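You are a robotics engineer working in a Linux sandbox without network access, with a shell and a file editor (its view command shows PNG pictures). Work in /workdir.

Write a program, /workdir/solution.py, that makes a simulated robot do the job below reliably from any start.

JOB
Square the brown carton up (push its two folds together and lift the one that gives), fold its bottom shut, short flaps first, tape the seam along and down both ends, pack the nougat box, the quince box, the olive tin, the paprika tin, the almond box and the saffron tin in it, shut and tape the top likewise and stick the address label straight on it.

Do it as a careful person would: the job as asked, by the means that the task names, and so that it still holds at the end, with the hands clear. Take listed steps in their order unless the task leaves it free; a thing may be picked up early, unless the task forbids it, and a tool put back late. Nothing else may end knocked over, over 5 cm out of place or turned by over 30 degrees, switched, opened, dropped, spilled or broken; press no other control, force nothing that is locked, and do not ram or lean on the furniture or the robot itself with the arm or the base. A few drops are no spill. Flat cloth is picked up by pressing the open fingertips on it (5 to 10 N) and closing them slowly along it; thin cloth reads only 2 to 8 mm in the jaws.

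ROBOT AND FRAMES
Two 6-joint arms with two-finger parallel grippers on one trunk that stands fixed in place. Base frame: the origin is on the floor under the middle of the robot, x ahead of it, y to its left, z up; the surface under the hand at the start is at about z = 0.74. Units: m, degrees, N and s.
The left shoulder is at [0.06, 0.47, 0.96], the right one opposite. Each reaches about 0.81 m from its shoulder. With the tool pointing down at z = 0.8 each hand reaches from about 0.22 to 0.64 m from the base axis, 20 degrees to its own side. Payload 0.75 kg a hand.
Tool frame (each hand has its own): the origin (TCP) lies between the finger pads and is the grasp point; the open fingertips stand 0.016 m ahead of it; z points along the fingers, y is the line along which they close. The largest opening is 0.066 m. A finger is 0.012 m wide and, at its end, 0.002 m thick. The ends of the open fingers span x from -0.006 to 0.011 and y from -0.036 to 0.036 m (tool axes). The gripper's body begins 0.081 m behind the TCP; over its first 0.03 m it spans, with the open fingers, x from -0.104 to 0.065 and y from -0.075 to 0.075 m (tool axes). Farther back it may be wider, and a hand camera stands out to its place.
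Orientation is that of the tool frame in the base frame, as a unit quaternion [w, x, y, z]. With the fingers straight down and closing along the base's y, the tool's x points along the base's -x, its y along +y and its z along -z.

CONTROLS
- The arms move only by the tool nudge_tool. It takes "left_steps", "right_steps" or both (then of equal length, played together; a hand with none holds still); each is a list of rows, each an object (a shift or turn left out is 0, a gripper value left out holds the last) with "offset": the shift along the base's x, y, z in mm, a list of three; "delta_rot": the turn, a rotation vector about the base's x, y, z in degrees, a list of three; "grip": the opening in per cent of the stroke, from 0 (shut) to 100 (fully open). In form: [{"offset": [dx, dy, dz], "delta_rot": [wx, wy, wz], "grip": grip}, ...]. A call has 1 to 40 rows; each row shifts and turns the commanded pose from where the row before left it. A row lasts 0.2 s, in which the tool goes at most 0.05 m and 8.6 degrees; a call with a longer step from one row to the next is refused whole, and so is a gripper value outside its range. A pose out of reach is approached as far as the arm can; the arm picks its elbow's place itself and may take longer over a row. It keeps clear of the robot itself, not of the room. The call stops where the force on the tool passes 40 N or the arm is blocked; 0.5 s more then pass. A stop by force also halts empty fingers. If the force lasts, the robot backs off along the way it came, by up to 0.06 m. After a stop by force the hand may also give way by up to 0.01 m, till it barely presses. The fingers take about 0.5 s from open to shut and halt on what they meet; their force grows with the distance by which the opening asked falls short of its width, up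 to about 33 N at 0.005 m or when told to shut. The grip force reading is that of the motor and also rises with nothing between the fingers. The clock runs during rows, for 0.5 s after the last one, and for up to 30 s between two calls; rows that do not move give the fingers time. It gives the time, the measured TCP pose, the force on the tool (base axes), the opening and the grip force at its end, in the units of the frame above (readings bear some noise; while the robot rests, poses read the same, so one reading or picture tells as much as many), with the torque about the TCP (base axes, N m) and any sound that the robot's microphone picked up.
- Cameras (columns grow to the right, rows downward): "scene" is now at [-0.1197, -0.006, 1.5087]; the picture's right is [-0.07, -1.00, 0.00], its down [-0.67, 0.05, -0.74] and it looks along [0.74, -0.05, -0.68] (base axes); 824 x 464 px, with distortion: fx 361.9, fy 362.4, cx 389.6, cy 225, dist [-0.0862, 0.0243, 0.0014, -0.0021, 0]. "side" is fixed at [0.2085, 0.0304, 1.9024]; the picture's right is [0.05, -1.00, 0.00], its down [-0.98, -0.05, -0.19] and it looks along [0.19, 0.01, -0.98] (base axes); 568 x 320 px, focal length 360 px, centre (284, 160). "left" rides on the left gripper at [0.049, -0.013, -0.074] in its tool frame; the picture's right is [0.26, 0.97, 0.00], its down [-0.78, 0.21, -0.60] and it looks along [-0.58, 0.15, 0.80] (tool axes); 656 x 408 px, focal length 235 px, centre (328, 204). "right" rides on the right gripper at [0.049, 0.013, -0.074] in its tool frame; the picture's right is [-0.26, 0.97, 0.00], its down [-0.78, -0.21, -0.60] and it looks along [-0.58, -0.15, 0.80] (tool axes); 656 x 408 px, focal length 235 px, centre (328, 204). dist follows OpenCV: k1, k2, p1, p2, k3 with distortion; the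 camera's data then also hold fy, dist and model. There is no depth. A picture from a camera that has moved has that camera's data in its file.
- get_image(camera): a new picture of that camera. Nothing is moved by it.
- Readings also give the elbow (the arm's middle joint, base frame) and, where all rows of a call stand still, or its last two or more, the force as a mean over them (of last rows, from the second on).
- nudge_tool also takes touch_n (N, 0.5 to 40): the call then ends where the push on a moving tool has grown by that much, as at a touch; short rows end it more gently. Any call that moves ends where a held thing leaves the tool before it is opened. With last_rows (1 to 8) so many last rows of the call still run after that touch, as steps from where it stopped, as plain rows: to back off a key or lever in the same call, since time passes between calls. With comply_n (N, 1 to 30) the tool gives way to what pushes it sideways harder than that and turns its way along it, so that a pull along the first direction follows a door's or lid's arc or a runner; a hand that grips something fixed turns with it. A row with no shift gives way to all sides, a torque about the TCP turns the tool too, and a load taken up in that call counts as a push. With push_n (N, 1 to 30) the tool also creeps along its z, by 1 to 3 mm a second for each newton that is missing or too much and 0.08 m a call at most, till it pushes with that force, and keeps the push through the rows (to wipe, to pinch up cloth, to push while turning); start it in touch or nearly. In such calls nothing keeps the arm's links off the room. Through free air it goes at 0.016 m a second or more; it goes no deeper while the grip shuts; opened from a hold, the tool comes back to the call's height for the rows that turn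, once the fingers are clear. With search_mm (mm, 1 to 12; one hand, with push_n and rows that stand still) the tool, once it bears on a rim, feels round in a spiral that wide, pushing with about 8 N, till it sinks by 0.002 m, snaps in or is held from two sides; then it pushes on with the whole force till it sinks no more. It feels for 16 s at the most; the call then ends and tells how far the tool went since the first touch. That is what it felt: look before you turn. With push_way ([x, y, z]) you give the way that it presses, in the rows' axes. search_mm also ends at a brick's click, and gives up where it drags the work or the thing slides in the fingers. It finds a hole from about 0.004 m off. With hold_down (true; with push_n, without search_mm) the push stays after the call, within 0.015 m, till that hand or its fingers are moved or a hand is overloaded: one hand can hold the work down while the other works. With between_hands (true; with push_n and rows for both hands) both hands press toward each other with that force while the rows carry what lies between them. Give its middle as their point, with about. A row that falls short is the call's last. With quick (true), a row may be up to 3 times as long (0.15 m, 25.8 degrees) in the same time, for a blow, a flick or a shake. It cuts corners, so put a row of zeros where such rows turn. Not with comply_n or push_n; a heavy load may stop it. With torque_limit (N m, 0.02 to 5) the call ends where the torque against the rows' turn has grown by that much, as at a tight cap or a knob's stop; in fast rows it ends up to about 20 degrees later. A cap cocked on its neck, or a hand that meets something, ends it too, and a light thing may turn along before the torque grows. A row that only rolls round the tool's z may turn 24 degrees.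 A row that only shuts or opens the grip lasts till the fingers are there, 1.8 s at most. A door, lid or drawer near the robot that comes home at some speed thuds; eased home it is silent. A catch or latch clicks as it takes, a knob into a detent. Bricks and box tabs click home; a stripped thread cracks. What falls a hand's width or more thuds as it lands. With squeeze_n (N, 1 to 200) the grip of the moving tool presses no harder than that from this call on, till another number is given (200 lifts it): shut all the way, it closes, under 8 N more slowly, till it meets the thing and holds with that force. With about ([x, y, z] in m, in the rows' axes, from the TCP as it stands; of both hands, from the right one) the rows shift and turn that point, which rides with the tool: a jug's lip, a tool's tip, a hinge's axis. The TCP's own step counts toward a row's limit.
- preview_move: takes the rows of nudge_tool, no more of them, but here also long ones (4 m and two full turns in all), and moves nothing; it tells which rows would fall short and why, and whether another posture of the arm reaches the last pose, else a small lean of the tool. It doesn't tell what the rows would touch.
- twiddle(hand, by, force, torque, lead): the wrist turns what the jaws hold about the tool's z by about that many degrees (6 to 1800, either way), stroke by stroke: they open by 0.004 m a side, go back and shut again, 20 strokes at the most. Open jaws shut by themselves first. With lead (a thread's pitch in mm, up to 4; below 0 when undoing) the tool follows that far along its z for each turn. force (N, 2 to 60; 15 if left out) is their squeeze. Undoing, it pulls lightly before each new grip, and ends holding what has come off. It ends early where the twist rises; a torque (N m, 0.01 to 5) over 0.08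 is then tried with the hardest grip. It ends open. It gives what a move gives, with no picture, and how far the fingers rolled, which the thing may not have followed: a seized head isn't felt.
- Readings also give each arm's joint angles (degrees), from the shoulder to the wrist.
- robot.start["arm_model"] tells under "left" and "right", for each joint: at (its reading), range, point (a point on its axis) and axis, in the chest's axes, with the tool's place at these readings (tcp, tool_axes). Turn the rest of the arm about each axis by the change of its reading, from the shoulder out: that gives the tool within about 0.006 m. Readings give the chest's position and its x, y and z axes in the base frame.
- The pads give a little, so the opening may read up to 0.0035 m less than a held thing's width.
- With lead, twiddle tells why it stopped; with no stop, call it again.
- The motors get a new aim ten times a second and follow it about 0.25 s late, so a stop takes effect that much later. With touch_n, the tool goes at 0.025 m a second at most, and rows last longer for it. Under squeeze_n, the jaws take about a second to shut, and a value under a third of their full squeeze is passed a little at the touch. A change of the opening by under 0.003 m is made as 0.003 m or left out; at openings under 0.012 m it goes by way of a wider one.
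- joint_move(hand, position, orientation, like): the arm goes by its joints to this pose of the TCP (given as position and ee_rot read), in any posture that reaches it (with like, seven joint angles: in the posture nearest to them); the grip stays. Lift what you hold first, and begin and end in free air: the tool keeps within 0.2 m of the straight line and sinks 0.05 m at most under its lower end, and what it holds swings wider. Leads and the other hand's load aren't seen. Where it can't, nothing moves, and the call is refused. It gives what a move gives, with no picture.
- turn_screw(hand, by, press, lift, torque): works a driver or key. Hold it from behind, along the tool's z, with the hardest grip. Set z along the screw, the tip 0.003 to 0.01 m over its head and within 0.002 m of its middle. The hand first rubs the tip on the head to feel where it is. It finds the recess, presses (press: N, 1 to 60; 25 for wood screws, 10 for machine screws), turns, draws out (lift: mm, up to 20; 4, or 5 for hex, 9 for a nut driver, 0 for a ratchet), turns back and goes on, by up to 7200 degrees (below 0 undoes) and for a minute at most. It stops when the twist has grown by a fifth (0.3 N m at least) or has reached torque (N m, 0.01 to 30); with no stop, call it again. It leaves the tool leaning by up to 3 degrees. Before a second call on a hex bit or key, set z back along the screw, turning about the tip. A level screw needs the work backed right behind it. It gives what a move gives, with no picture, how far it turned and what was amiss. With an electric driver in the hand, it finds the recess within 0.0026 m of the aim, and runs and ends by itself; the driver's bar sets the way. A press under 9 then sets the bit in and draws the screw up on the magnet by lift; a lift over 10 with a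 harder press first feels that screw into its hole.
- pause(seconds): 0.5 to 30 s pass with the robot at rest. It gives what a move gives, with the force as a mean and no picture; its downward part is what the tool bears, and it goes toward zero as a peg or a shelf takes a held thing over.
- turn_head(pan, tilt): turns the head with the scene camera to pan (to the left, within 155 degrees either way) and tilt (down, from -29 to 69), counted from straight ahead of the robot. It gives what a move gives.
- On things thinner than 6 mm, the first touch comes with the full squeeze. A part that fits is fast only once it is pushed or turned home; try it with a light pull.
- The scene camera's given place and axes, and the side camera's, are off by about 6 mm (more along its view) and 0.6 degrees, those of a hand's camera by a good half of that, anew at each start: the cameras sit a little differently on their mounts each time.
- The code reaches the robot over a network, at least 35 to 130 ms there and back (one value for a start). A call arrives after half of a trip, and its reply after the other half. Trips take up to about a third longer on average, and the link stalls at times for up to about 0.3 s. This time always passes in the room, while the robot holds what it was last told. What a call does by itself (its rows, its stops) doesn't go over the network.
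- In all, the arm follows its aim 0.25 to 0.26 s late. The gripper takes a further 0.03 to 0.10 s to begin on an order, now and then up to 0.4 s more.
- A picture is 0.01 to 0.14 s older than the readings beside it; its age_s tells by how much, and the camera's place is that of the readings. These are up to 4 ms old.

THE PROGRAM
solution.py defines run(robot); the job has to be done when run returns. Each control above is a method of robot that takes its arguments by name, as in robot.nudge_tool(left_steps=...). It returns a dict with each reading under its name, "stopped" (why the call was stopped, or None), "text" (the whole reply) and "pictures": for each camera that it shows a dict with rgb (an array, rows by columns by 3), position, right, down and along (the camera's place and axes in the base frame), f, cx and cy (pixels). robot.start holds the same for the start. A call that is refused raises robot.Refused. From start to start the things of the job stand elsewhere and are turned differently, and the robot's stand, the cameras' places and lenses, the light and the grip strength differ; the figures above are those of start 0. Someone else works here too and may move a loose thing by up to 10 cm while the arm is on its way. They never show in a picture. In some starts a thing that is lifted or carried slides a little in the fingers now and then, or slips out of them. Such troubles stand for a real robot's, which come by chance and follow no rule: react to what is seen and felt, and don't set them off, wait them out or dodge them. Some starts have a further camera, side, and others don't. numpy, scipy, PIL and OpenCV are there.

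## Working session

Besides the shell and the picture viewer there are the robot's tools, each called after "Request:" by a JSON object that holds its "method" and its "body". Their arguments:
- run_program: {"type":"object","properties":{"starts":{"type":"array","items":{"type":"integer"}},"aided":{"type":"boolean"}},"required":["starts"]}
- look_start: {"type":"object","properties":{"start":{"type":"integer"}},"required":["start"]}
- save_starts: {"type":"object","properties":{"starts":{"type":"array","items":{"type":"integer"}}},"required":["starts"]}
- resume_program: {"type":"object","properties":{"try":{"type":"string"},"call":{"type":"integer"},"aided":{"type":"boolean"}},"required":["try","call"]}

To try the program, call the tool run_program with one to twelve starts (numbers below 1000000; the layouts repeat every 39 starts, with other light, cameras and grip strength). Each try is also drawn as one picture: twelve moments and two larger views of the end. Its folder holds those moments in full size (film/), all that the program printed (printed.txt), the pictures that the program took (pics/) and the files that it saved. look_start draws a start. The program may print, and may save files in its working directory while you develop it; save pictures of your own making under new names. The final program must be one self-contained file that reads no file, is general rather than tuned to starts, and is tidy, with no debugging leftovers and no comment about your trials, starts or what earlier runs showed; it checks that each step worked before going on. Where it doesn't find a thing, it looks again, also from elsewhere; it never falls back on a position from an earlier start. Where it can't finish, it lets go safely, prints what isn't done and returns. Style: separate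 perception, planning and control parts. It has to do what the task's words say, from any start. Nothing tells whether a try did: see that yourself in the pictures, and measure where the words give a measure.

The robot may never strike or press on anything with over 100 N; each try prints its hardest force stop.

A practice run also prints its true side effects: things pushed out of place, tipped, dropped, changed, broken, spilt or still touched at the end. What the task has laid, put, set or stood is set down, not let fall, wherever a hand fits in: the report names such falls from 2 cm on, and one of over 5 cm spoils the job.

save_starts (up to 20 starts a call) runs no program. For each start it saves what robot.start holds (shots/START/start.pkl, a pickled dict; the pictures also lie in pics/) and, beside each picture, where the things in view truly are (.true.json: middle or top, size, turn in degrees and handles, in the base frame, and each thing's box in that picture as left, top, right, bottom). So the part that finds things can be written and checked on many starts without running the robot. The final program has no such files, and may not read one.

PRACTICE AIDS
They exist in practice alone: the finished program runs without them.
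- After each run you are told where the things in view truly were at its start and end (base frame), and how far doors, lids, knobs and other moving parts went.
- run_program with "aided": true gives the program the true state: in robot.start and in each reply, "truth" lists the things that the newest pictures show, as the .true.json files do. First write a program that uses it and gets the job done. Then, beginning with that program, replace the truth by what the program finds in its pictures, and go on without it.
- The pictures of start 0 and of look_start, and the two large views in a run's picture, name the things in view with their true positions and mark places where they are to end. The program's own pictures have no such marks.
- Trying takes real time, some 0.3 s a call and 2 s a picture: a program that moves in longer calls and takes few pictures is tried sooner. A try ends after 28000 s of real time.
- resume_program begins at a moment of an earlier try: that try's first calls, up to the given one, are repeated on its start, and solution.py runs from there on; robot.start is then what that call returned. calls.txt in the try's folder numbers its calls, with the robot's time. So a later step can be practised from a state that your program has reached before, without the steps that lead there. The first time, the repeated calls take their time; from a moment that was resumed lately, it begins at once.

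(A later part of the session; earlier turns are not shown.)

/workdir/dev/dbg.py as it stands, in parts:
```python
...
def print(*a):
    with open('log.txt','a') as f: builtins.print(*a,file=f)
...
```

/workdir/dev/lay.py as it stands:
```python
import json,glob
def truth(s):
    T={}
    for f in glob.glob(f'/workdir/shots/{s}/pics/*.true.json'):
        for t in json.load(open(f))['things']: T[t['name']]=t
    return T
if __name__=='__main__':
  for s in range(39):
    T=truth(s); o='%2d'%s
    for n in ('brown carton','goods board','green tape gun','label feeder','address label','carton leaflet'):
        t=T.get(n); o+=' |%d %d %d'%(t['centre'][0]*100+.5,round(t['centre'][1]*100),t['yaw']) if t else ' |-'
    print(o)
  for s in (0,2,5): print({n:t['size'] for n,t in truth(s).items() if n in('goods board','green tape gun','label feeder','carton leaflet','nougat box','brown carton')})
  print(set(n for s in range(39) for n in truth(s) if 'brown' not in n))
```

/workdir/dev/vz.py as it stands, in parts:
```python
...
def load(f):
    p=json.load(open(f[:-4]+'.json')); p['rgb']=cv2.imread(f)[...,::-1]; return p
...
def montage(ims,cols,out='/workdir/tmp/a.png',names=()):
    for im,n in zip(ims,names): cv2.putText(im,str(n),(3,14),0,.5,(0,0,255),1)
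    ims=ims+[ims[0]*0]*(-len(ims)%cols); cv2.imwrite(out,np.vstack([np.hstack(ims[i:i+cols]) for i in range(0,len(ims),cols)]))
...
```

```bash
cd /workdir && cat tmp/steps.py
```

```text
def corner_at(point,R): return Pose(point-R@vec(-.006,0,TIP),R)
def diamond(B,u,th,sl,lead,tl,tr,inset=0.):
    """both tools on the two folds; B the lower right hinge"""
    v=cross(Z,u); e=u*cosd(th-sl)+Z*sind(th-sl); A=B+.21*(-u*cosd(sl)+Z*sind(sl)); D=B+.14*e; d=unit(D-A)
    n=u*sind(th-sl)-Z*cosd(th-sl)
    return (corner_at(A-u*.003+Z*.002+d*lead+inset*.3*e,frame(-Z*cosd(tl)+u*sind(tl),y=v)),corner_at(D+u*.003-d*lead-inset*e,frame(-Z*cosd(tr)-u*sind(tr),y=-v)))
def shape(th):
    s=np.clip((th-45)/75,0,2); return s*24,17+min(70,45*np.clip((th-30)/80,0,2)),20+25*np.clip((th-30)/60,0,1)
def squeeze_path(B,u,ths,leads,inset=0.):
    P=[diamond(B+u*.05*(1-cosd(th)),u,th,shape(th)[0],ld,*shape(th)[1:],inset) for th,ld in zip(ths,leads)]
    return [p[0] for p in P],[p[1] for p in P]
def pop_open(b,C,u):
    v=cross(Z,u)
    RL=frame(-Z*cosd(17)+u*sind(17),y=v); RR=frame(-Z*cosd(20)-u*sind(20),y=-v)
    L=at_tips(C-u*0.118+Z*0.0035,RL); R=at_tips(C+u*0.260+Z*0.0075,RR)
    b.go(L+Z*0.08,R+Z*0.08,grip={'right':0.066,'left':.066}); b.go([L+Z*0.02,L+Z*0.003],[R+Z*0.02,R+Z*0.003]); b.go(L,R); b.settle('right','left')
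    b.go([L+u*0.010,L+u*0.022],[R-u*0.010,R-u*0.026+Z*.003],step=0.005,free=False,say=True)
    d0=norm(b.left.pose.p-b.right.pose.p); print('corners',mm((b.left.pose@vec(-.006,0,TIP)-C)@np.c_[u,v,Z]),mm((b.right.pose@vec(-.006,0,TIP)-C)@np.c_[u,v,Z]))
    for i in range(3,9):
        b.go(L+u*(0.022+.002*i),R-u*(0.026+.003*i)+Z*(.003+.01*i),step=0.005,free=False); d=norm(b.left.pose.p-b.right.pose.p)
        if d0-d>.005: break
    b.say(*HANDS)

def stand_path(K,th,mid,yaw,gam=30,sx=1,bend=20,at=.02):
    e=vec(cosd(th),0,sind(th)); hinge=vec(at,-.049,.0055+.14*e[2]); cen=vec(0,0,.0035)+.07*e
    def rel(a):
        d=vec(0,cosd(a),-sind(a)); return Pose(hinge-d*.052,frame(d*cosd(gam)-X*sind(gam),x=X*sx))
    out=[]
    for s in np.linspace(0,1,13):
        y0=atan2d(K.R[1,0],K.R[0,0]); R=rot_z(y0+wrap(yaw-y0)*s*s)@rot_x(-90*s)
        c=(K@cen)*(1-s)+mid*s; Ks=Pose(c-R@cen,R); Ks.p[2]+=.74+.004*sind(180*s)-(Ks@vec(0,.119,0))[2]
        out.append(Ks@rel(max(0,bend-90*s*.8)))
    return out

def touch(point,n,R):
    """fingertip ends against the face with outward normal n"""
    a=n@R[:,0]; return Pose(point-R@vec(.0025,0,TIP)+n*.0085*abs(a),R)
def box(K,th=90):
    """middle of the walls on the table, unit vectors along and across"""
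    m=K@(vec(0,0,.0035)+.07*vec(cosd(th),0,sind(th))); u=unit(K.R[:,0]*vec(1,1,0)); return m,u,cross(Z,u)
def flap_path(hinge,inw,angs,rs,tilts,camin=True):
    out=[]
    for a,r,t in zip(angs,rs,tilts):
        d=Z*cosd(a)+inw*sind(a); n=Z*sind(a)-inw*cosd(a)
        out.append(touch(hinge+d*r+n*.0015,n,frame(-Z*cosd(t)+inw*sind(t),x=inw if camin else -inw)))
    return out

def within_reach(hand,point,z,span=.575):
    """z leant away from the shoulder until the wrist is within reach"""
    away=unit((point-SHOULDER[hand])*vec(1,1,0)); z=unit(z)
    for _ in range(60):
        if norm(point-z*(HAND_LENGTH+TIP)-SHOULDER[hand])<span: break
        z=unit(z+away*.02)
    return z
def fold_path(hand,hinge,inw,angs,tilt=(35,12),side=0,r=.052,tq=.3,x=None,a0=0):
    own=unit(cross(Z,inw)); own*=np.sign(own@(SHOULDER[hand]-hinge)); P=[];F=[]
    for a in angs:
        d=Z*cosd(a)+inw*sind(a); n=Z*sind(a)-inw*cosd(a); t=np.interp(a,(0,100),tilt); p=hinge+d*r+n*.0015
        z=within_reach(hand,p,-Z*cosd(t)+inw*sind(t)-own*np.tan(np.radians(side)))
        if a<-t: n=-(Z*sind(t)+inw*cosd(t)); p=hinge+d*.07+z*(.07-r)+n*.0015
        R=frame(z,x=inw if x is None else x); P.append(Pose(p-R@vec(.0025,0,TIP)+n*(.0085*abs(n@R[:,0])+.002*abs(n@R[:,1])),R)); F.append(wrench(-n*np.interp(a,(a0,a0+45),(0,tq))/r,z*TIP))
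    return P,F
def pair(L,R): return dict(left=L[0],right=R[0],push={'left':L[1],'right':R[1]})
def solve(hand,poses,flipped=False):
    q=inverse(hand,poses[0])
    if q is None: return -99,None
    q=q0=flip(q) if flipped else q; margin=99
    for P in poses:
        q=inverse(hand,P,q)
        if q is None: return -99,None
        margin=min(margin,joint_margin(q),abs(q[4])-10,q[2]-25,platform_clearance(P)*1000)
    return margin,q0
def choose(b,hand,options,flips=(False,)):
    R=[(min(mg,15)-.01*np.abs(q-b.arms[hand].q).max(),i,q,mg) for i,P in enumerate(options) for f in flips for mg,q in [solve(hand,P,f)] if q is not None]
    if not R: raise Failure('no way')
    s,i,q,mg=max(R,key=lambda r:r[0]); print('choose',hand,i,q.round(),round(mg)); return options[i],q
def rolled(P,a=180): return [Pose(p.p,p.R@rot_z(a)) for p in P]
GR0=Pose(vec(-.178,.0355,-.004),rot_y(-42)@DOWN); GR=GR0-X*.005
def seam(b):
    K,th,fl=truth_carton(b); m,u,w=box(K,th); t=-u*np.sign(u[0]); return m+Z*.0505,t,cross(t,Z)
def hold_pose(top,t,left,s=.06,off=0.,skew=30,lean=40):
    d=left*cosd(skew)+t*sind(skew); R=frame(-Z*cosd(lean)-d*sind(lean),x=-Z)
    return Pose(top+t*s+left*off-R@vec(.011,0,TIP),R)
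def take_gun(b):
    b.pic('scene','side'); g=b.T.get('green tape gun') or {'centre':[.424,-.265],'yaw':0}; print(g['centre'],g['yaw']); G=Pose(vec(*g['centre'][:2],.769),rot_z(g['yaw']))@Pose(vec(.14,-.052,0),np.eye(3)); P=G@GR0; back=-P.R[:,2]
    jgo(b,'right',P+back*0.06+Z*.1,True); b.go(right=[P+back*0.06,P+back*0.03],grip={'right':0.036}); b.go(right=P); b.settle('right'); print(b.grip('right',0,squeeze_n=200))
    b.go(right=P+Z*0.2,step=0.02,free=False,say=True)
def gun_move(b,stops,t,**k):
    """stops: (roller's centre, force it exerts, phi)"""
    G=[gunpose(p,phi,t) for p,f,phi in stops]; P=[g@GR for g in G]
    F=[wrench(Z*2.8,g@vec(-.12,.052,0)-p.p)+wrench(s[1],g.p-p.p) for g,p,s in zip(G,P,stops)]
    ok=b.go(right=P,push={'right':F},**{'step':.008,'free':False,**k}); a=b.right; r=(a.pose@GR.inverse()).p
    print('t%d roller'%b.reply['time_s'],mm(r),'sh',mm(G[-1].p-r),'F',a.force.round().astype(int).tolist(),'M',(a.torque*100).round().astype(int).tolist(),'w%.1f'%(a.opening*1000),'Lsh',mm(b.left.shortfall),b.reply.get('sound') or ''); return ok

def yaw_to(b,mid,uyaw,zgrip=.105):
    K,th,fl=truth_carton(b); m,u,w=box(K,th); w=w*np.sign(w[0]); u=u*np.sign(u[1])
    G=Pose(m+Z*zgrip-w*.0715,frame(-Z,y=w))
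    turn=wrap(uyaw-atan2d(u[1],u[0]),180); shift=(mid-m)*vec(1,1,0)
    P=[G+Z*.04,G]+[G.turned(rot_z(turn*s),m)+shift*s+Z*.002 for s in np.linspace(0,1,9)]; P,q=choose(b,'left',[P,rolled(P)])
    b.go(b.left.goal+Z*.05,Pose([.36,-.25,1.0],DOWN)); b.travel({'left':q},grip={'left':.03}); b.go(left=P[1]); b.grip('left',0)
    b.go(left=P[2:],step=.015,free=False,say=True); b.grip('left',.03); b.go(left=b.left.goal+Z*.04)
def long_flaps(b):
    K,th,fl=truth_carton(b); m,u,w=box(K,th); w=w*np.sign(w[1]); u=u*np.sign(u[0])
    def paths(A,tq=.3): return pair(*[fold_path(h,m+Z*.049+s*w*.0715,-s*w,A,(45,35),0,.052,tq,x=s*w) for h,s in (('left',1),('right',-1))])
    p=paths([0]); L,R=p['left'][0],p['right'][0]
    b.travel({h:inverse(h,P) for h,P in (('left',L+w*.04+Z*.05),('right',R-w*.04+Z*.05))},grip={h:.03 for h in HANDS}); b.go(L+w*.015,R-w*.015); b.settle(*HANDS)
    b.go(**paths((0,10,20,35,50,70,90)),step=.008,free=False,say=True)
def hand_over(b):
    top,t,left=seam(b)
    H=hold_pose(top,t,left,.06,0,35,42); print(both('left',H)); r=.0715-.033*sind(35)
    arc=lambda a: left*r*(1-sind(a))+Z*r*cosd(a)
    b.go(left=[b.left.goal+arc(70),b.left.goal+arc(45),b.left.goal+arc(20)+Z*.02],push={'left':0*Z},step=.012)
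    jgo(b,'left',H+arc(35)+Z*.02,grip={'left':.066}); top,t,left=seam(b); H=hold_pose(top,t,left,.06,0,35,42); b.go(left=H+arc(38)); b.settle('left')
    A=(50,60,70,80,90); b.go(left=[H+arc(a) for a in A],push={'left':[wrench((-Z*sind(a)-left*cosd(a))*(a-45)/45*6,H.R[:,2]*TIP) for a in A]},step=.008,free=False,say=True)
    b.go(left=H,push={'left':wrench(-Z*17,H.R[:,2]*TIP)},free=False,say=True)
    b.go(right=[b.right.goal,b.right.goal+Z*.05-left*.04,b.right.goal+Z*.08-left*.12],push={'right':0*Z},step=.015); b.say('left')
def tape_far(b):
    top,t,left=seam(b); p=top-t*.135-Z*.045; wall=top-t*(.108+.012)-Z*.045
    jgo(b,'right',gunpose(p+Z*.095,60,t)@GR,free=False)
    gun_move(b,[(wall-t*.015+Z*.095,0*t,60),(wall-t*.015,0*t,60)],t,step=.02,free=True); b.settle('right')
    gun_move(b,[(wall,0*t,60),(wall,t*3,60),(wall+Z*.04,t*3,60)]+[(top-t*.108+(-t*cosd(a)+Z*sind(a))*.012,(t*cosd(a)*2-Z*sind(a)*4),60) for a in (0,30,60,90)]+[(top-t*.04+Z*.012,-Z*4,56)],t)
def pin(b):
    top,t,left=seam(b); H=hold_pose(top,t,left,.04,.053,-15,45)
    b.go(left=[b.left.goal,b.left.goal+Z*.015+left*.03,H+Z*.012],push={'left':0*Z}); top,t,left=seam(b); H=hold_pose(top,t,left,.04,.053,-15,45)
    b.go(left=[H+Z*.004,H,H],push={'left':[0*Z,-Z*3,wrench(-Z*15,H.R[:,2]*TIP)]},free=False,say=True)
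def roll_path(m,w,m2,start=186,up=.002):
    u=cross(w,Z); c0=m+Z*up; c1=m2-Z*up; L=[];R=[]
    keys=[(0,0,c0[2],4),(0,0,.89,4)]+[(a/180,a,np.interp(a,(0,25,90,180),(.905,.918,.91,.85)),np.interp(a,(110,180),(4,10))) for a in range(0,181,10)]+[(1,180,.81,13),(1,180,c1[2]-.004,13)]
    for s,a,z,tilt in keys:
        c=(c0+(c1-c0)*s)*vec(1,1,0)+Z*z
        L.append(corner_at(c+w*.073,frame(-w,y=rot(w,start+a)@u)@rot_y(tilt))); R.append(corner_at(c-w*.073-Z*.009,frame(w,x=-Z)@rot_y(35)))
    return {'left':L,'right':R}
def put_gun(b):
    G=Pose(vec(.424,-.265,.769),rot_z(0))@Pose(vec(.14,-.052,0),np.eye(3)); P=G@GR; back=-P.R[:,2]
    b.go(right=b.right.goal+Z*.02-Y*.06,push={'right':Z*2.8},free=False); print(b.travel({'right':flip(inverse('right',P+Z*.2))},free=False),b.right.q)
    b.go(right=P+Z*.02,push={'right':wrench(Z*2.8,G@vec(-.12,.052,0)-P.p)}); b.settle('right'); b.go(right=[P+Z*.003,P],push={'right':[b.right.push,NO_PUSH]},step=.006,free=False,say=True)
    b.grip('right',.036); b.go(right=[P+back*.03,P+back*.06+Z*.1]); b.T={}; b.pic('side'); print(b.T.get('green tape gun'))
def turn_over(b,m2):
    K,th,fl=truth_carton(b); m,u,w=box(K,th); w=w*np.sign(w[1]); N={'left':w,'right':-w}
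    P=roll_path(m,w,m2); print(solve('left',P['left'],True),solve('right',P['right']),[mm(min((p@HAND_HULL)[:,2].min() for p in P[h])) for h in HANDS])
    q={h:inverse(h,P[h][0]+N[h]*.035+Z*.01) for h in HANDS}; q['left']=flip(q['left']); print(q)
    up={h:q[h]-vec(0,10,5,0,0,0) for h in HANDS}; print([mm(forward(h,up[h]).p) for h in HANDS]); print(b.travel(up,grip={'left':.066,'right':0}),b.travel(q)); b.move({h:P[h][0]+N[h]*.012 for h in HANDS}); b.settle(*HANDS); b.say(*HANDS)
    F=lambda h,p,f:wrench(-N[h]*f,p.R[:,2]*TIP)
    b.go(P['left'][0],P['right'][0],step=.004,free=False,say=True)
    b.go(P['left'][0],P['right'][0],push={h:F(h,P[h][0],8) for h in HANDS},free=False,say=True); truth_carton(b)
    for a,z in ((1,3),(3,8),(8,13),(13,18),(18,22),(22,23)):
        if not b.go(P['left'][a:z],P['right'][a:z],push={h:[F(h,p,8) for p in P[h][a:z]] for h in HANDS},step=.012,turn=5,free=False,say=True): return
        truth_carton(b)
    b.go(P['left'][-1],P['right'][-1],push={h:0*Z for h in HANDS},free=False); b.move({h:[P[h][-1]+N[h]*.02,P[h][-1]+N[h]*.04+Z*.15] for h in HANDS}); truth_carton(b)

def upright(b):
    K,th,fl=truth_carton(b); m,u,w=box(K,th); u=u*np.sign(u[0]); return m,u,cross(Z,u)
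def splay(b,long,A):
    m,u,w=upright(b); out={'left':w,'right':-w} if long else {'left':u,'right':-u}; half,hz,tq,tilt=(.0715,.049,.3,-25) if long else (.1065,.045,.15,-8)
    def paths(A,tq=tq): return pair(*[fold_path(h,m+Z*hz+out[h]*half,out[h],A,(tilt,tilt),0,.052,tq,x=w if long else -out[h]) for h in HANDS])
    p=paths([0]); S={h:p[h][0]-out[h]*.014 for h in HANDS}
    q={h:inverse(h,S[h]+Z*.04) for h in HANDS}; print(q); b.travel(q,grip={h:.03 for h in HANDS}); b.move(S); b.settle(*HANDS)
    b.go(**paths(list(range(0,A,15))+[A]),step=.008,free=False,say=True); b.insist(*HANDS); b.robot.pause(seconds=4); b.say(*HANDS); truth_carton(b)
    b.go(**paths((A-15,A-35,A-55),0),step=.012,free=False); b.move({h:b.arms[h].goal+Z*.06 for h in HANDS}); truth_carton(b)

GOODS={'nougat box':(.100,.042,.024),'quince box':(.066,.046,.034),'olive tin':(.066,.044,.030),'paprika tin':(.05,.036,.04),'almond box':(.06,.04,.036),'saffron tin':(.042,.034,.024)}
SPOTS={'nougat box':(.055,-.004,.748,0),'quince box':(0,-.028,.744,.012),'olive tin':(-.056,.022,.748,-.012),'paprika tin':(0,.037,.744,-.010),'almond box':(0,-.028,.778,.008),'saffron tin':(0,.035,.784,-.004)}
def pack(b,name,m,u,w,squeeze=10):
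    L,W,H=GOODS[name]; su,sw,floor,off=SPOTS[name]; g=b.T[name]
    rel=at_tips(vec(off,0,H/2-.014),frame(-Z*cosd(12)-X*sind(12),x=X))
    opts=[[Pose(g['centre'],rot_z(g['yaw']+a))@rel+Z*z for z in (.06,0)] for a in (0,180)]
    P,q=choose(b,'left',opts)
    b.travel({'left':q},grip={'left':min(.066,W+.018)}); b.go(left=P[1]+Z*.025); b.settle('left'); b.go(left=P[1],step=.012); print(name,b.grip('left',0,squeeze_n=squeeze),b.reply['left_grip_force'])
    b.go(left=P[1]+Z*.08,step=.02,say=True)
    tilt=np.sign(su)*17; R=rot(w,-tilt)@np.c_[w,-u,Z]; c=m*vec(1,1,0)+u*su+w*sw+Z*(floor+.004+H/2*cosd(tilt)+W/2*abs(sind(tilt)))
    Q=Pose(c,R)@rel; Q0=Pose(c-u*su*.9+Z*.035,np.c_[w,-u,Z])@rel; top=Q0+Z*(.96-Q0.p[2]); print(solve('left',[top,Q0,Q]))
    b.travel({'left':b.left.wanted-vec(0,16,0,0,-12,0)}); b.travel({'left':inverse('left',top)}); b.settle('left'); b.go(left=Q0,step=.02,say=True)
    b.go(left=[Q+Z*.012,Q],step=.01,free=False,say=True); b.pic('left'); b.grip('left',W+.008); b.go(left=[Q+Z*.02,Q0+Z*.02,top],step=.02); b.T={}; b.pic('left','side','scene'); t=b.T.get(name)
    print('   at',t and (mm((np.array(t['centre'])-m*vec(1,1,0))@np.c_[u,w,Z]),wrap(t['yaw']-atan2d(w[1],w[0]),180),t['tilt']),mm((su,sw,floor+H/2)))

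def short_top(b):
    m,u,w=upright(b)
    def paths(A,tq=.15): return pair(fold_path('left',m+Z*.045+u*.1065,-u,A,(4,2),0,.03,tq,x=u),fold_path('right',m+Z*.045-u*.1065,u,A,(20,15),0,.03,tq,x=u))
    p=paths([0]); S={'left':p['left'][0]+u*.016,'right':p['right'][0]-u*.016}
    q={h:inverse(h,S[h]+Z*.055) for h in HANDS}; print(q); b.travel(q,grip={h:.03 for h in HANDS}); b.move(S); b.settle(*HANDS); b.say(*HANDS)
    b.go(**paths((0,15,30,45,60,75,90,105,120,133)),step=.006,free=False,say=True); b.robot.pause(seconds=8); truth_carton(b)
    b.go(**paths((110,80,60),0),step=.01,free=False); b.move({h:b.arms[h].goal+Z*.06 for h in HANDS}); truth_carton(b)
def long_top(b):
    m,u,w=upright(b); out={'left':w,'right':-w}
    def paths(A,tq=.3): return pair(*[fold_path(h,m+Z*.049+out[h]*.0715,-out[h],A,(45,35),0,.052,tq,x=out[h],a0=-73) for h in HANDS])
    p=paths([-75]); S={h:p[h][0]+out[h]*.02 for h in HANDS}; B={h:S[h]-S[h].R[:,2]*.035 for h in HANDS}
    q={h:inverse(h,B[h]+Z*.05) for h in HANDS}; print(q); b.travel(q); b.move({h:[B[h],S[h]] for h in HANDS}); b.settle(*HANDS); b.say(*HANDS)
    for A in ((-75,-60,-45,-30),(-15,0,15,30),(50,70,90)): b.go(**paths(A),step=.008,free=False,say=True); truth_carton(b)
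def tape_near(b):
    top,t,left=seam(b)
    gun_move(b,[(top+t*.03+Z*.012,-Z*4+t*2,48),(top+t*.108+Z*.012,-Z*4+t*2,40),(top+t*.123+Z*.012,t*2,39),(top+t*.125,t*1-Z*2,38),(top+t*.123-Z*.015,-Z*2,38),(top+t*.12-Z*.02,-Z*2-t*3,38),(top+t*.12-Z*.055,-Z*2-t*3,38)],t); gsay(b,GR,'scene')
    gun_move(b,[(top+t*.135-Z*.05,0*t,42),(top+t*.145-Z*.02,0*t,44),(top+t*.14+Z*.06,0*t,48)],t,step=.015)

def fold2(hinge,inw,stops,R,k,rest=0):
    """stops: (angle, radius); k: N m per degree"""
    P=[];F=[]; z=R[:,2]; lean=atan2d(z@inw,-z[2])
    for a,r in stops:
        d=Z*cosd(a)+inw*sind(a); n=Z*sind(a)-inw*cosd(a); p=hinge+d*r
        if a<-lean:
            n=-(Z*sind(lean)+inw*cosd(lean)); p=hinge+d*.07+z*(.07-r)
        P.append(Pose(p-R@vec(.0025,0,TIP)+n*(.0015+.0085*abs(n@R[:,0])+.002*abs(n@R[:,1])),R))
        F.append(wrench(-n*k*min(a-rest,.22*max(a,0)+24)/r,z*TIP))
    return P,F
def short_top(b):
    m,u,w=upright(b); out={'left':u,'right':-u}
    R={'left':frame(-Z-w*np.tan(np.radians(20)),x=w),'right':frame(-Z*cosd(22)+u*sind(22),x=u)}
    def paths(S,k=.0028): return pair(*[fold2(m+Z*.045+out[h]*.1065,-out[h],S,R[h],k) for h in HANDS])
    p=paths([(0,.055)]); S={h:p[h][0]+out[h]*.018 for h in HANDS}
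    q={h:inverse(h,S[h]+Z*.04) for h in HANDS}; print(q); b.travel(q,grip={h:0 for h in HANDS}); b.move(S); b.settle(*HANDS); b.say(*HANDS)
    b.go(**paths([(0,.055),(20,.055),(45,.055)]),step=.006,free=False,say=True); truth_carton(b)
    b.go(**paths([(65,.048),(90,.04),(110,.04),(133,.042)]),step=.006,free=False,say=True); b.robot.pause(seconds=8); truth_carton(b)
    b.go(**paths([(110,.04),(80,.04),(60,.04)],0),step=.01,free=False); b.move({h:b.arms[h].goal+Z*.06 for h in HANDS}); truth_carton(b)
def long_top(b):
    m,u,w=upright(b); out={'left':w,'right':-w}
    D={'left':w*cosd(25)-u*sind(25),'right':-w}; R={h:frame(-Z*cosd(45)-D[h]*sind(45),x=-Z) for h in HANDS}
    def paths(A,k=.0058): return pair(*[fold2(m+Z*.049+out[h]*.0715,-out[h],[(a,.052) for a in A],R[h],k,-73) for h in HANDS])
    p=paths([-75]); S={h:p[h][0]+out[h]*.02 for h in HANDS}; B={h:S[h]-S[h].R[:,2]*.035 for h in HANDS}
    print([solve(h,[B[h]+Z*.05,S[h]]+paths(range(-75,91,15))[h]) for h in HANDS])
    q={h:inverse(h,B[h]+Z*.05) for h in HANDS}; b.travel(q); b.move({h:[B[h],S[h]] for h in HANDS}); b.settle(*HANDS); b.say(*HANDS)
    for A in ((-75,-60,-45,-30),(-15,0,15,30),(50,70,90)): b.go(**paths(A),step=.008,free=False,say=True); K,th,fl=truth_carton(b)
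    assert min([a for n,a in fl.items() if "top" in n] or [90])>70 or MOCK

def pin(b,skew=25):
    top,t,left=seam(b); H=hold_pose(top,t,left,.04,.053,skew,45); print(both('left',H))
    b.go(left=[b.left.goal,b.left.goal+Z*.015+left*.03,H+Z*.012],push={'left':0*Z}); b.grip('left',.012); top,t,left=seam(b); H=hold_pose(top,t,left,.04,.053,skew,45)
    b.go(left=[H+Z*.004,H,H],push={'left':[0*Z,-Z*3,wrench(-Z*15,H.R[:,2]*TIP)]},free=False,say=True)
def tape_near(b):
    top,t,left=seam(b)
    for S in ([(top+t*.03+Z*.012,-Z*4+t*2,48)],[(top+t*.108+Z*.012,-Z*4+t*2,40)],[(top+t*.123+Z*.012,t*2,39),(top+t*.125,t*1-Z*2,38),(top+t*.123-Z*.015,-Z*2,38)],[(top+t*.12-Z*.02,-Z*2-t*3,38),(top+t*.12-Z*.055,-Z*2-t*3,38)]):
        gun_move(b,S,t); b.pic('side','scene')
    gun_move(b,[(top+t*.135-Z*.05,0*t,42),(top+t*.145-Z*.02,0*t,44),(top+t*.14+Z*.06,0*t,48)],t,step=.015)
def lsay(b,*cams):
    b.T.pop('address label',None); b.pic(*(cams or ('scene','side'))); t=b.T.get('address label'); print('   label',t and (mm(t['centre']),mm(t['size']),t['yaw'],t['tilt'],mm(t['foot_top_z'])))
def label_pick(b,c,yaw,pitch=35):
    h=heading(yaw+90); tip=c-h*.033; opts=[]
    for s in (1,-1):
        P=at_tips(tip,frame(h*cosd(pitch)-Z*sind(pitch),y=s*Z)); opts.append([P-h*.035+Z*.06,P-h*.035,P,P+h*.023+Z*.057,P+h*.023+Z*.12])
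    P,q=choose(b,'right',opts,(False,True)); b.travel({'right':q},grip={'right':.03}); b.go(right=P[1]); b.settle('right'); b.go(right=P[2],step=.01); b.settle('right'); b.pic('right')
    print(b.grip('right',0,squeeze_n=200)); b.pic('right'); b.go(right=P[3],step=.006,free=False,say=True); lsay(b,'scene','side','right'); b.go(right=P[4],step=.015,say=True); lsay(b,'scene','side','right')
    return np.sign(P[0].R[2,1])
def label_stick(b,s,pitch=25):
    top,t,left=seam(b); u=-t; c=top-left*.034; R=frame(u*cosd(pitch)-Z*sind(pitch),y=s*Z)
    P=[at_tips(c+u*(.045-.078*cosd(a))+Z*(.078*sind(a)+.003),R) for a in (30,20,10,0)]; print(solve('right',[P[0]+Z*.06]+P),solve('right',[P[0]+Z*.06]+P,True))
    b.travel({'right':inverse('right',P[0]+Z*.07,b.right.q)}); b.go(right=P[0]+Z*.015); b.settle('right'); lsay(b)
    b.go(right=P,step=.005,free=False,say=True); lsay(b,'scene','side','right')
    RL=frame(-Z*cosd(35)-left*sind(35),x=-Z); W=lambda a:Pose(c+u*a-RL@vec(.011,0,TIP),RL); f=wrench(-Z*4,RL[:,2]*TIP)
    jgo(b,'left',W(.02)+Z*.06,grip={'left':.02}); b.go(left=W(.02)+Z*.008); b.settle('left'); b.go(left=[W(.02),W(.02)],push={'left':[0*Z,f]},step=.004,free=False,say=True); lsay(b,'scene','side','left')
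    b.grip('right',.008); b.go(right=P[-1]-u*.04+Z*.004,step=.005,free=False,say=True); b.go(right=P[-1]-u*.07+Z*.08); lsay(b,'scene','side','left')
    b.go(left=[W(-.03),W(.03)],step=.008,free=False,say=True); b.go(left=[W(.03),W(.03)+Z*.1+left*.05],push={'left':0*Z}); lsay(b,'scene','side','left')

GR=GR0; PW,PT=5,7
def tape_far(b):
    top,t,left=seam(b); p=top-t*.135-Z*.045; wall=top-t*(.108+.012)-Z*.045
    jgo(b,'right',gunpose(p+Z*.095,60,t)@GR,free=False)
    gun_move(b,[(wall-t*.015+Z*.095,0*t,60),(wall-t*.015,0*t,60)],t,step=.02,free=True); b.settle('right'); gsay(b,GR,'scene','right')
    gun_move(b,[(wall,0*t,60),(wall,t*PW,60),(wall+Z*.04,t*PW,60)],t)
    gun_move(b,[(top-t*.108+(-t*cosd(a)+Z*sind(a))*.012,(t*cosd(a)*PW-Z*sind(a)*PT),60) for a in (0,30,60,90)],t)
    gun_move(b,[(top-t*.04+Z*.012,-Z*PT,56)],t); gsay(b,GR,'scene','right')
def tape_near(b):
    top,t,left=seam(b)
    for S in ([(top+t*.03+Z*.012,-Z*PT+t*2,48)],[(top+t*.1+Z*.012,-Z*PT+t*2,40)],[(top+t*.108+(t*sind(a)+Z*cosd(a))*.012,-t*sind(a)*PW-Z*cosd(a)*PT*.7+(t*cosd(a)-Z*sind(a))*2,38) for a in (0,30,60,90)],[(top+t*.12-Z*.055,-Z*2-t*PW,38)]):
        gun_move(b,S,t); b.pic('side','scene')
    gun_move(b,[(top+t*.135-Z*.05,0*t,42),(top+t*.145-Z*.02,0*t,44),(top+t*.14+Z*.06,0*t,48)],t,step=.015)
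```

```bash
cd /workdir && export PYTHONPATH=dev:$PYTHONPATH && python3 dev/lay.py | cut -c1-400; ls runs/070_start17/pics | tail -8; cat runs/070_start17/pics/$(ls runs/070_start17/pics | grep scene.json | tail -1) | head -c 900; python3 - <<'E'
import pickle
s=pickle.load(open('/workdir/shots/2/start.pkl','rb'))
print({k:v for k,v in s.items() if k not in('pictures','text','arm_model')})
print({k:v for k,v in s['pictures']['left'].items() if k!='rgb'})
E
```

```text
 0 |41 9 -74 |56 42 109 |- |- |49 -44 -65 |-
 1 |47 5 -118 |47 35 -73 |- |- |42 -50 -110 |-
 2 |41 2 -89 |34 29 178 |- |- |35 -50 -83 |-
 3 |35 -2 -118 |47 34 -76 |- |- |33 -52 -75 |-
 4 |46 -4 -86 |45 27 -157 |- |- |42 -54 -108 |-
 5 |44 2 -106 |- |- |- |38 -48 -87 |-
 6 |- |46 30 -77 |- |- |46 -51 -72 |-
 7 |46 4 -87 |57 31 -96 |- |- |48 -47 -98 |-
 8 |38 4 -9 |39 33 95 |- |- |48 -56 -81 |-
 9 |44 8 -92 |60 39 -180 |- |- |42 -44 -74 |-
10 |- |49 31 -171 |- |- |49 -48 -115 |-
11 |44 8 -80 |45 32 -96 |- |- |47 -43 -95 |-
12 |46 3 -123 |- |- |- |45 -52 -68 |-
13 |43 -1 -77 |52 29 88 |- |- |50 -53 -108 |-
14 |46 7 -98 |49 40 -28 |- |- |52 -44 -121 |-
15 |38 17 -70 |53 51 -95 |- |- |45 -33 -112 |-
16 |45 14 -103 |- |41 -21 1 |- |40 -37 -122 |-
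17 |41 7 -90 |51 43 79 |- |- |44 -42 -90 |-
18 |47 -2 -111 |- |- |- |48 -49 -103 |-
19 |46 8 -95 |60 43 -144 |- |- |51 -42 -103 |-
20 |40 16 -77 |- |- |- |42 -46 -69 |-
21 |43 3 -82 |52 36 168 |- |- |42 -50 -66 |-
22 |- |49 42 47 |42 -26 0 |- |44 -42 -90 |-
23 |40 5 -116 |- |- |- |49 -42 -86 |-
24 |46 2 -105 |57 38 107 |- |- |52 -51 -77 |-
25 |44 8 -72 |43 38 177 |- |- |41 -44 -113 |-
26 |42 -2 -118 |- |- |- |45 -52 -111 |-
27 |45 7 -116 |51 39 -128 |- |- |50 -50 -96 |-
28 |45 1 -97 |46 32 -131 |- |- |52 -49 -79 |-
29 |- |53 44 -105 |- |- |45 -46 -58 |-
30 |42 4 -87 |52 39 100 |- |- |53 -51 -99 |-
31 |35 5 -96 |43 33 -114 |- |- |44 -51 -53 |-
32 |48 6 -112 |- |- |- |47 -52 -60 |-
33 |39 3 -66 |40 31 -74 |- |- |43 -51 -92 |-
34 |41 8 -61 |57 40 111 |- |- |46 -44 -64 |-
35 |37 21 -77 |40 51 4 |43 -14 -13 |- |43 -34 -123 |-
36 |44 -3 -87 |48 26 -57 |- |- |45 -55 -75 |-
37 |40 8 -102 |55 42 10 |- |- |47 -43 -101 |-
38 |35 18 -64 |- |- |- |40 -48 -56 |-
{'brown carton': [0.21, 0.096, 0.004], 'nougat box': [0.1, 0.042, 0.024], 'goods board': [0.2, 0.3, 0.01]}
{'brown carton': [0.21, 0.096, 0.004], 'nougat box': [0.1, 0.042, 0.024], 'goods board': [0.2, 0.3, 0.01]}
{'brown carton': [0.21, 0.096, 0.004], 'nougat box': [0.1, 0.042, 0.024]}
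{'saffron tin', 'green tape gun', 'olive tin', 'goods board', 'almond box', 'paprika tin', 'address label', 'nougat box', 'quince box'}
668_left.json
668_left.png
671_scene.json
671_scene.png
672_side.json
672_side.png
673_left.json
673_left.png
{"position": [-0.1438, -0.0119, 1.4796], "right": [-0.1844, -0.9828, 0.0], "down": [-0.8843, 0.1659, -0.4365], "along": [0.429, -0.0805, -0.8997], "f": 334.2, "cx": 389.6, "cy": 225.0, "fy": 334.7, "dist": [-0.0862, 0.0243, 0.0014, -0.0021, 0], "model": "radial", "age_s": 0.121}{'stopped': None, 'time_s': 0.0, 'left_position': [0.3758, 0.2694, 1.0638], 'left_ee_rot': [-0.01, 0.001, 1.0, 0.005], 'left_ft_force': [-0.8, 0.3, 0.6], 'left_ft_torque': [0.01, -0.01, 0.01], 'left_gripper_width': 0.066, 'left_grip_force': 0.0, 'left_joint angles': [32.4, 3.7, 0.0, 84.9, 0.1, 92.8, 32.3], 'left_elbow': [0.126, 0.4281, 1.2561], 'right_position': [0.2863, -0.032, 1.0348], 'right_ee_rot': [-0.006, -0.004, 1.0, -0.01], 'right_ft_force': [-0.6, -0.3, -0.2], 'right_ft_torque': [-0.01, 0.02, 0.02], 'right_gripper_width': 0.066, 'right_grip_force': 0.0, 'right_joint angles': [62.7, 29.9, 0.0, 51.7, 0.1, 99.8, 62.2], 'right_elbow': [0.1522, -0.2909, 1.1899], 'chest position': [0.0001, -0.0001, 0.9599], 'chest axes': [[1.0, 0.0, 0.0], [0.0, 1.0, 0.0], [0.0, 0.0, 1.0]], 'head pan, tilt': [-3.5, 52.5]}
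{'position': array([0.3282, 0.2557, 1.1381]), 'right': array([-0.2555,  0.9666,  0.0163]), 'down': array([0.787 , 0.1982, 0.5843]), 'along': array([ 0.5617,  0.1621, -0.8113]), 'f': 235.1, 'cx': 328.0, 'cy': 204.0, 'age_s': 0.016}
```

```bash
cd /workdir && export PYTHONPATH=dev:$PYTHONPATH && python3 - <<'E'
from vz import *
ims=[]
for s,c in ((9,'scene'),(19,'scene'),(35,'scene'),(9,'left'),(19,'right'),(35,'right')):
    st=pickle.load(open(f'/workdir/shots/{s}/start.pkl','rb')); im=st['pictures'][c]['rgb'][...,::-1]
    if c=='scene': im=im[:330,130:670]
    ims.append(cv2.resize(np.ascontiguousarray(im),(540,330)))
montage(ims,3)
E
```

```text
(no output)
```

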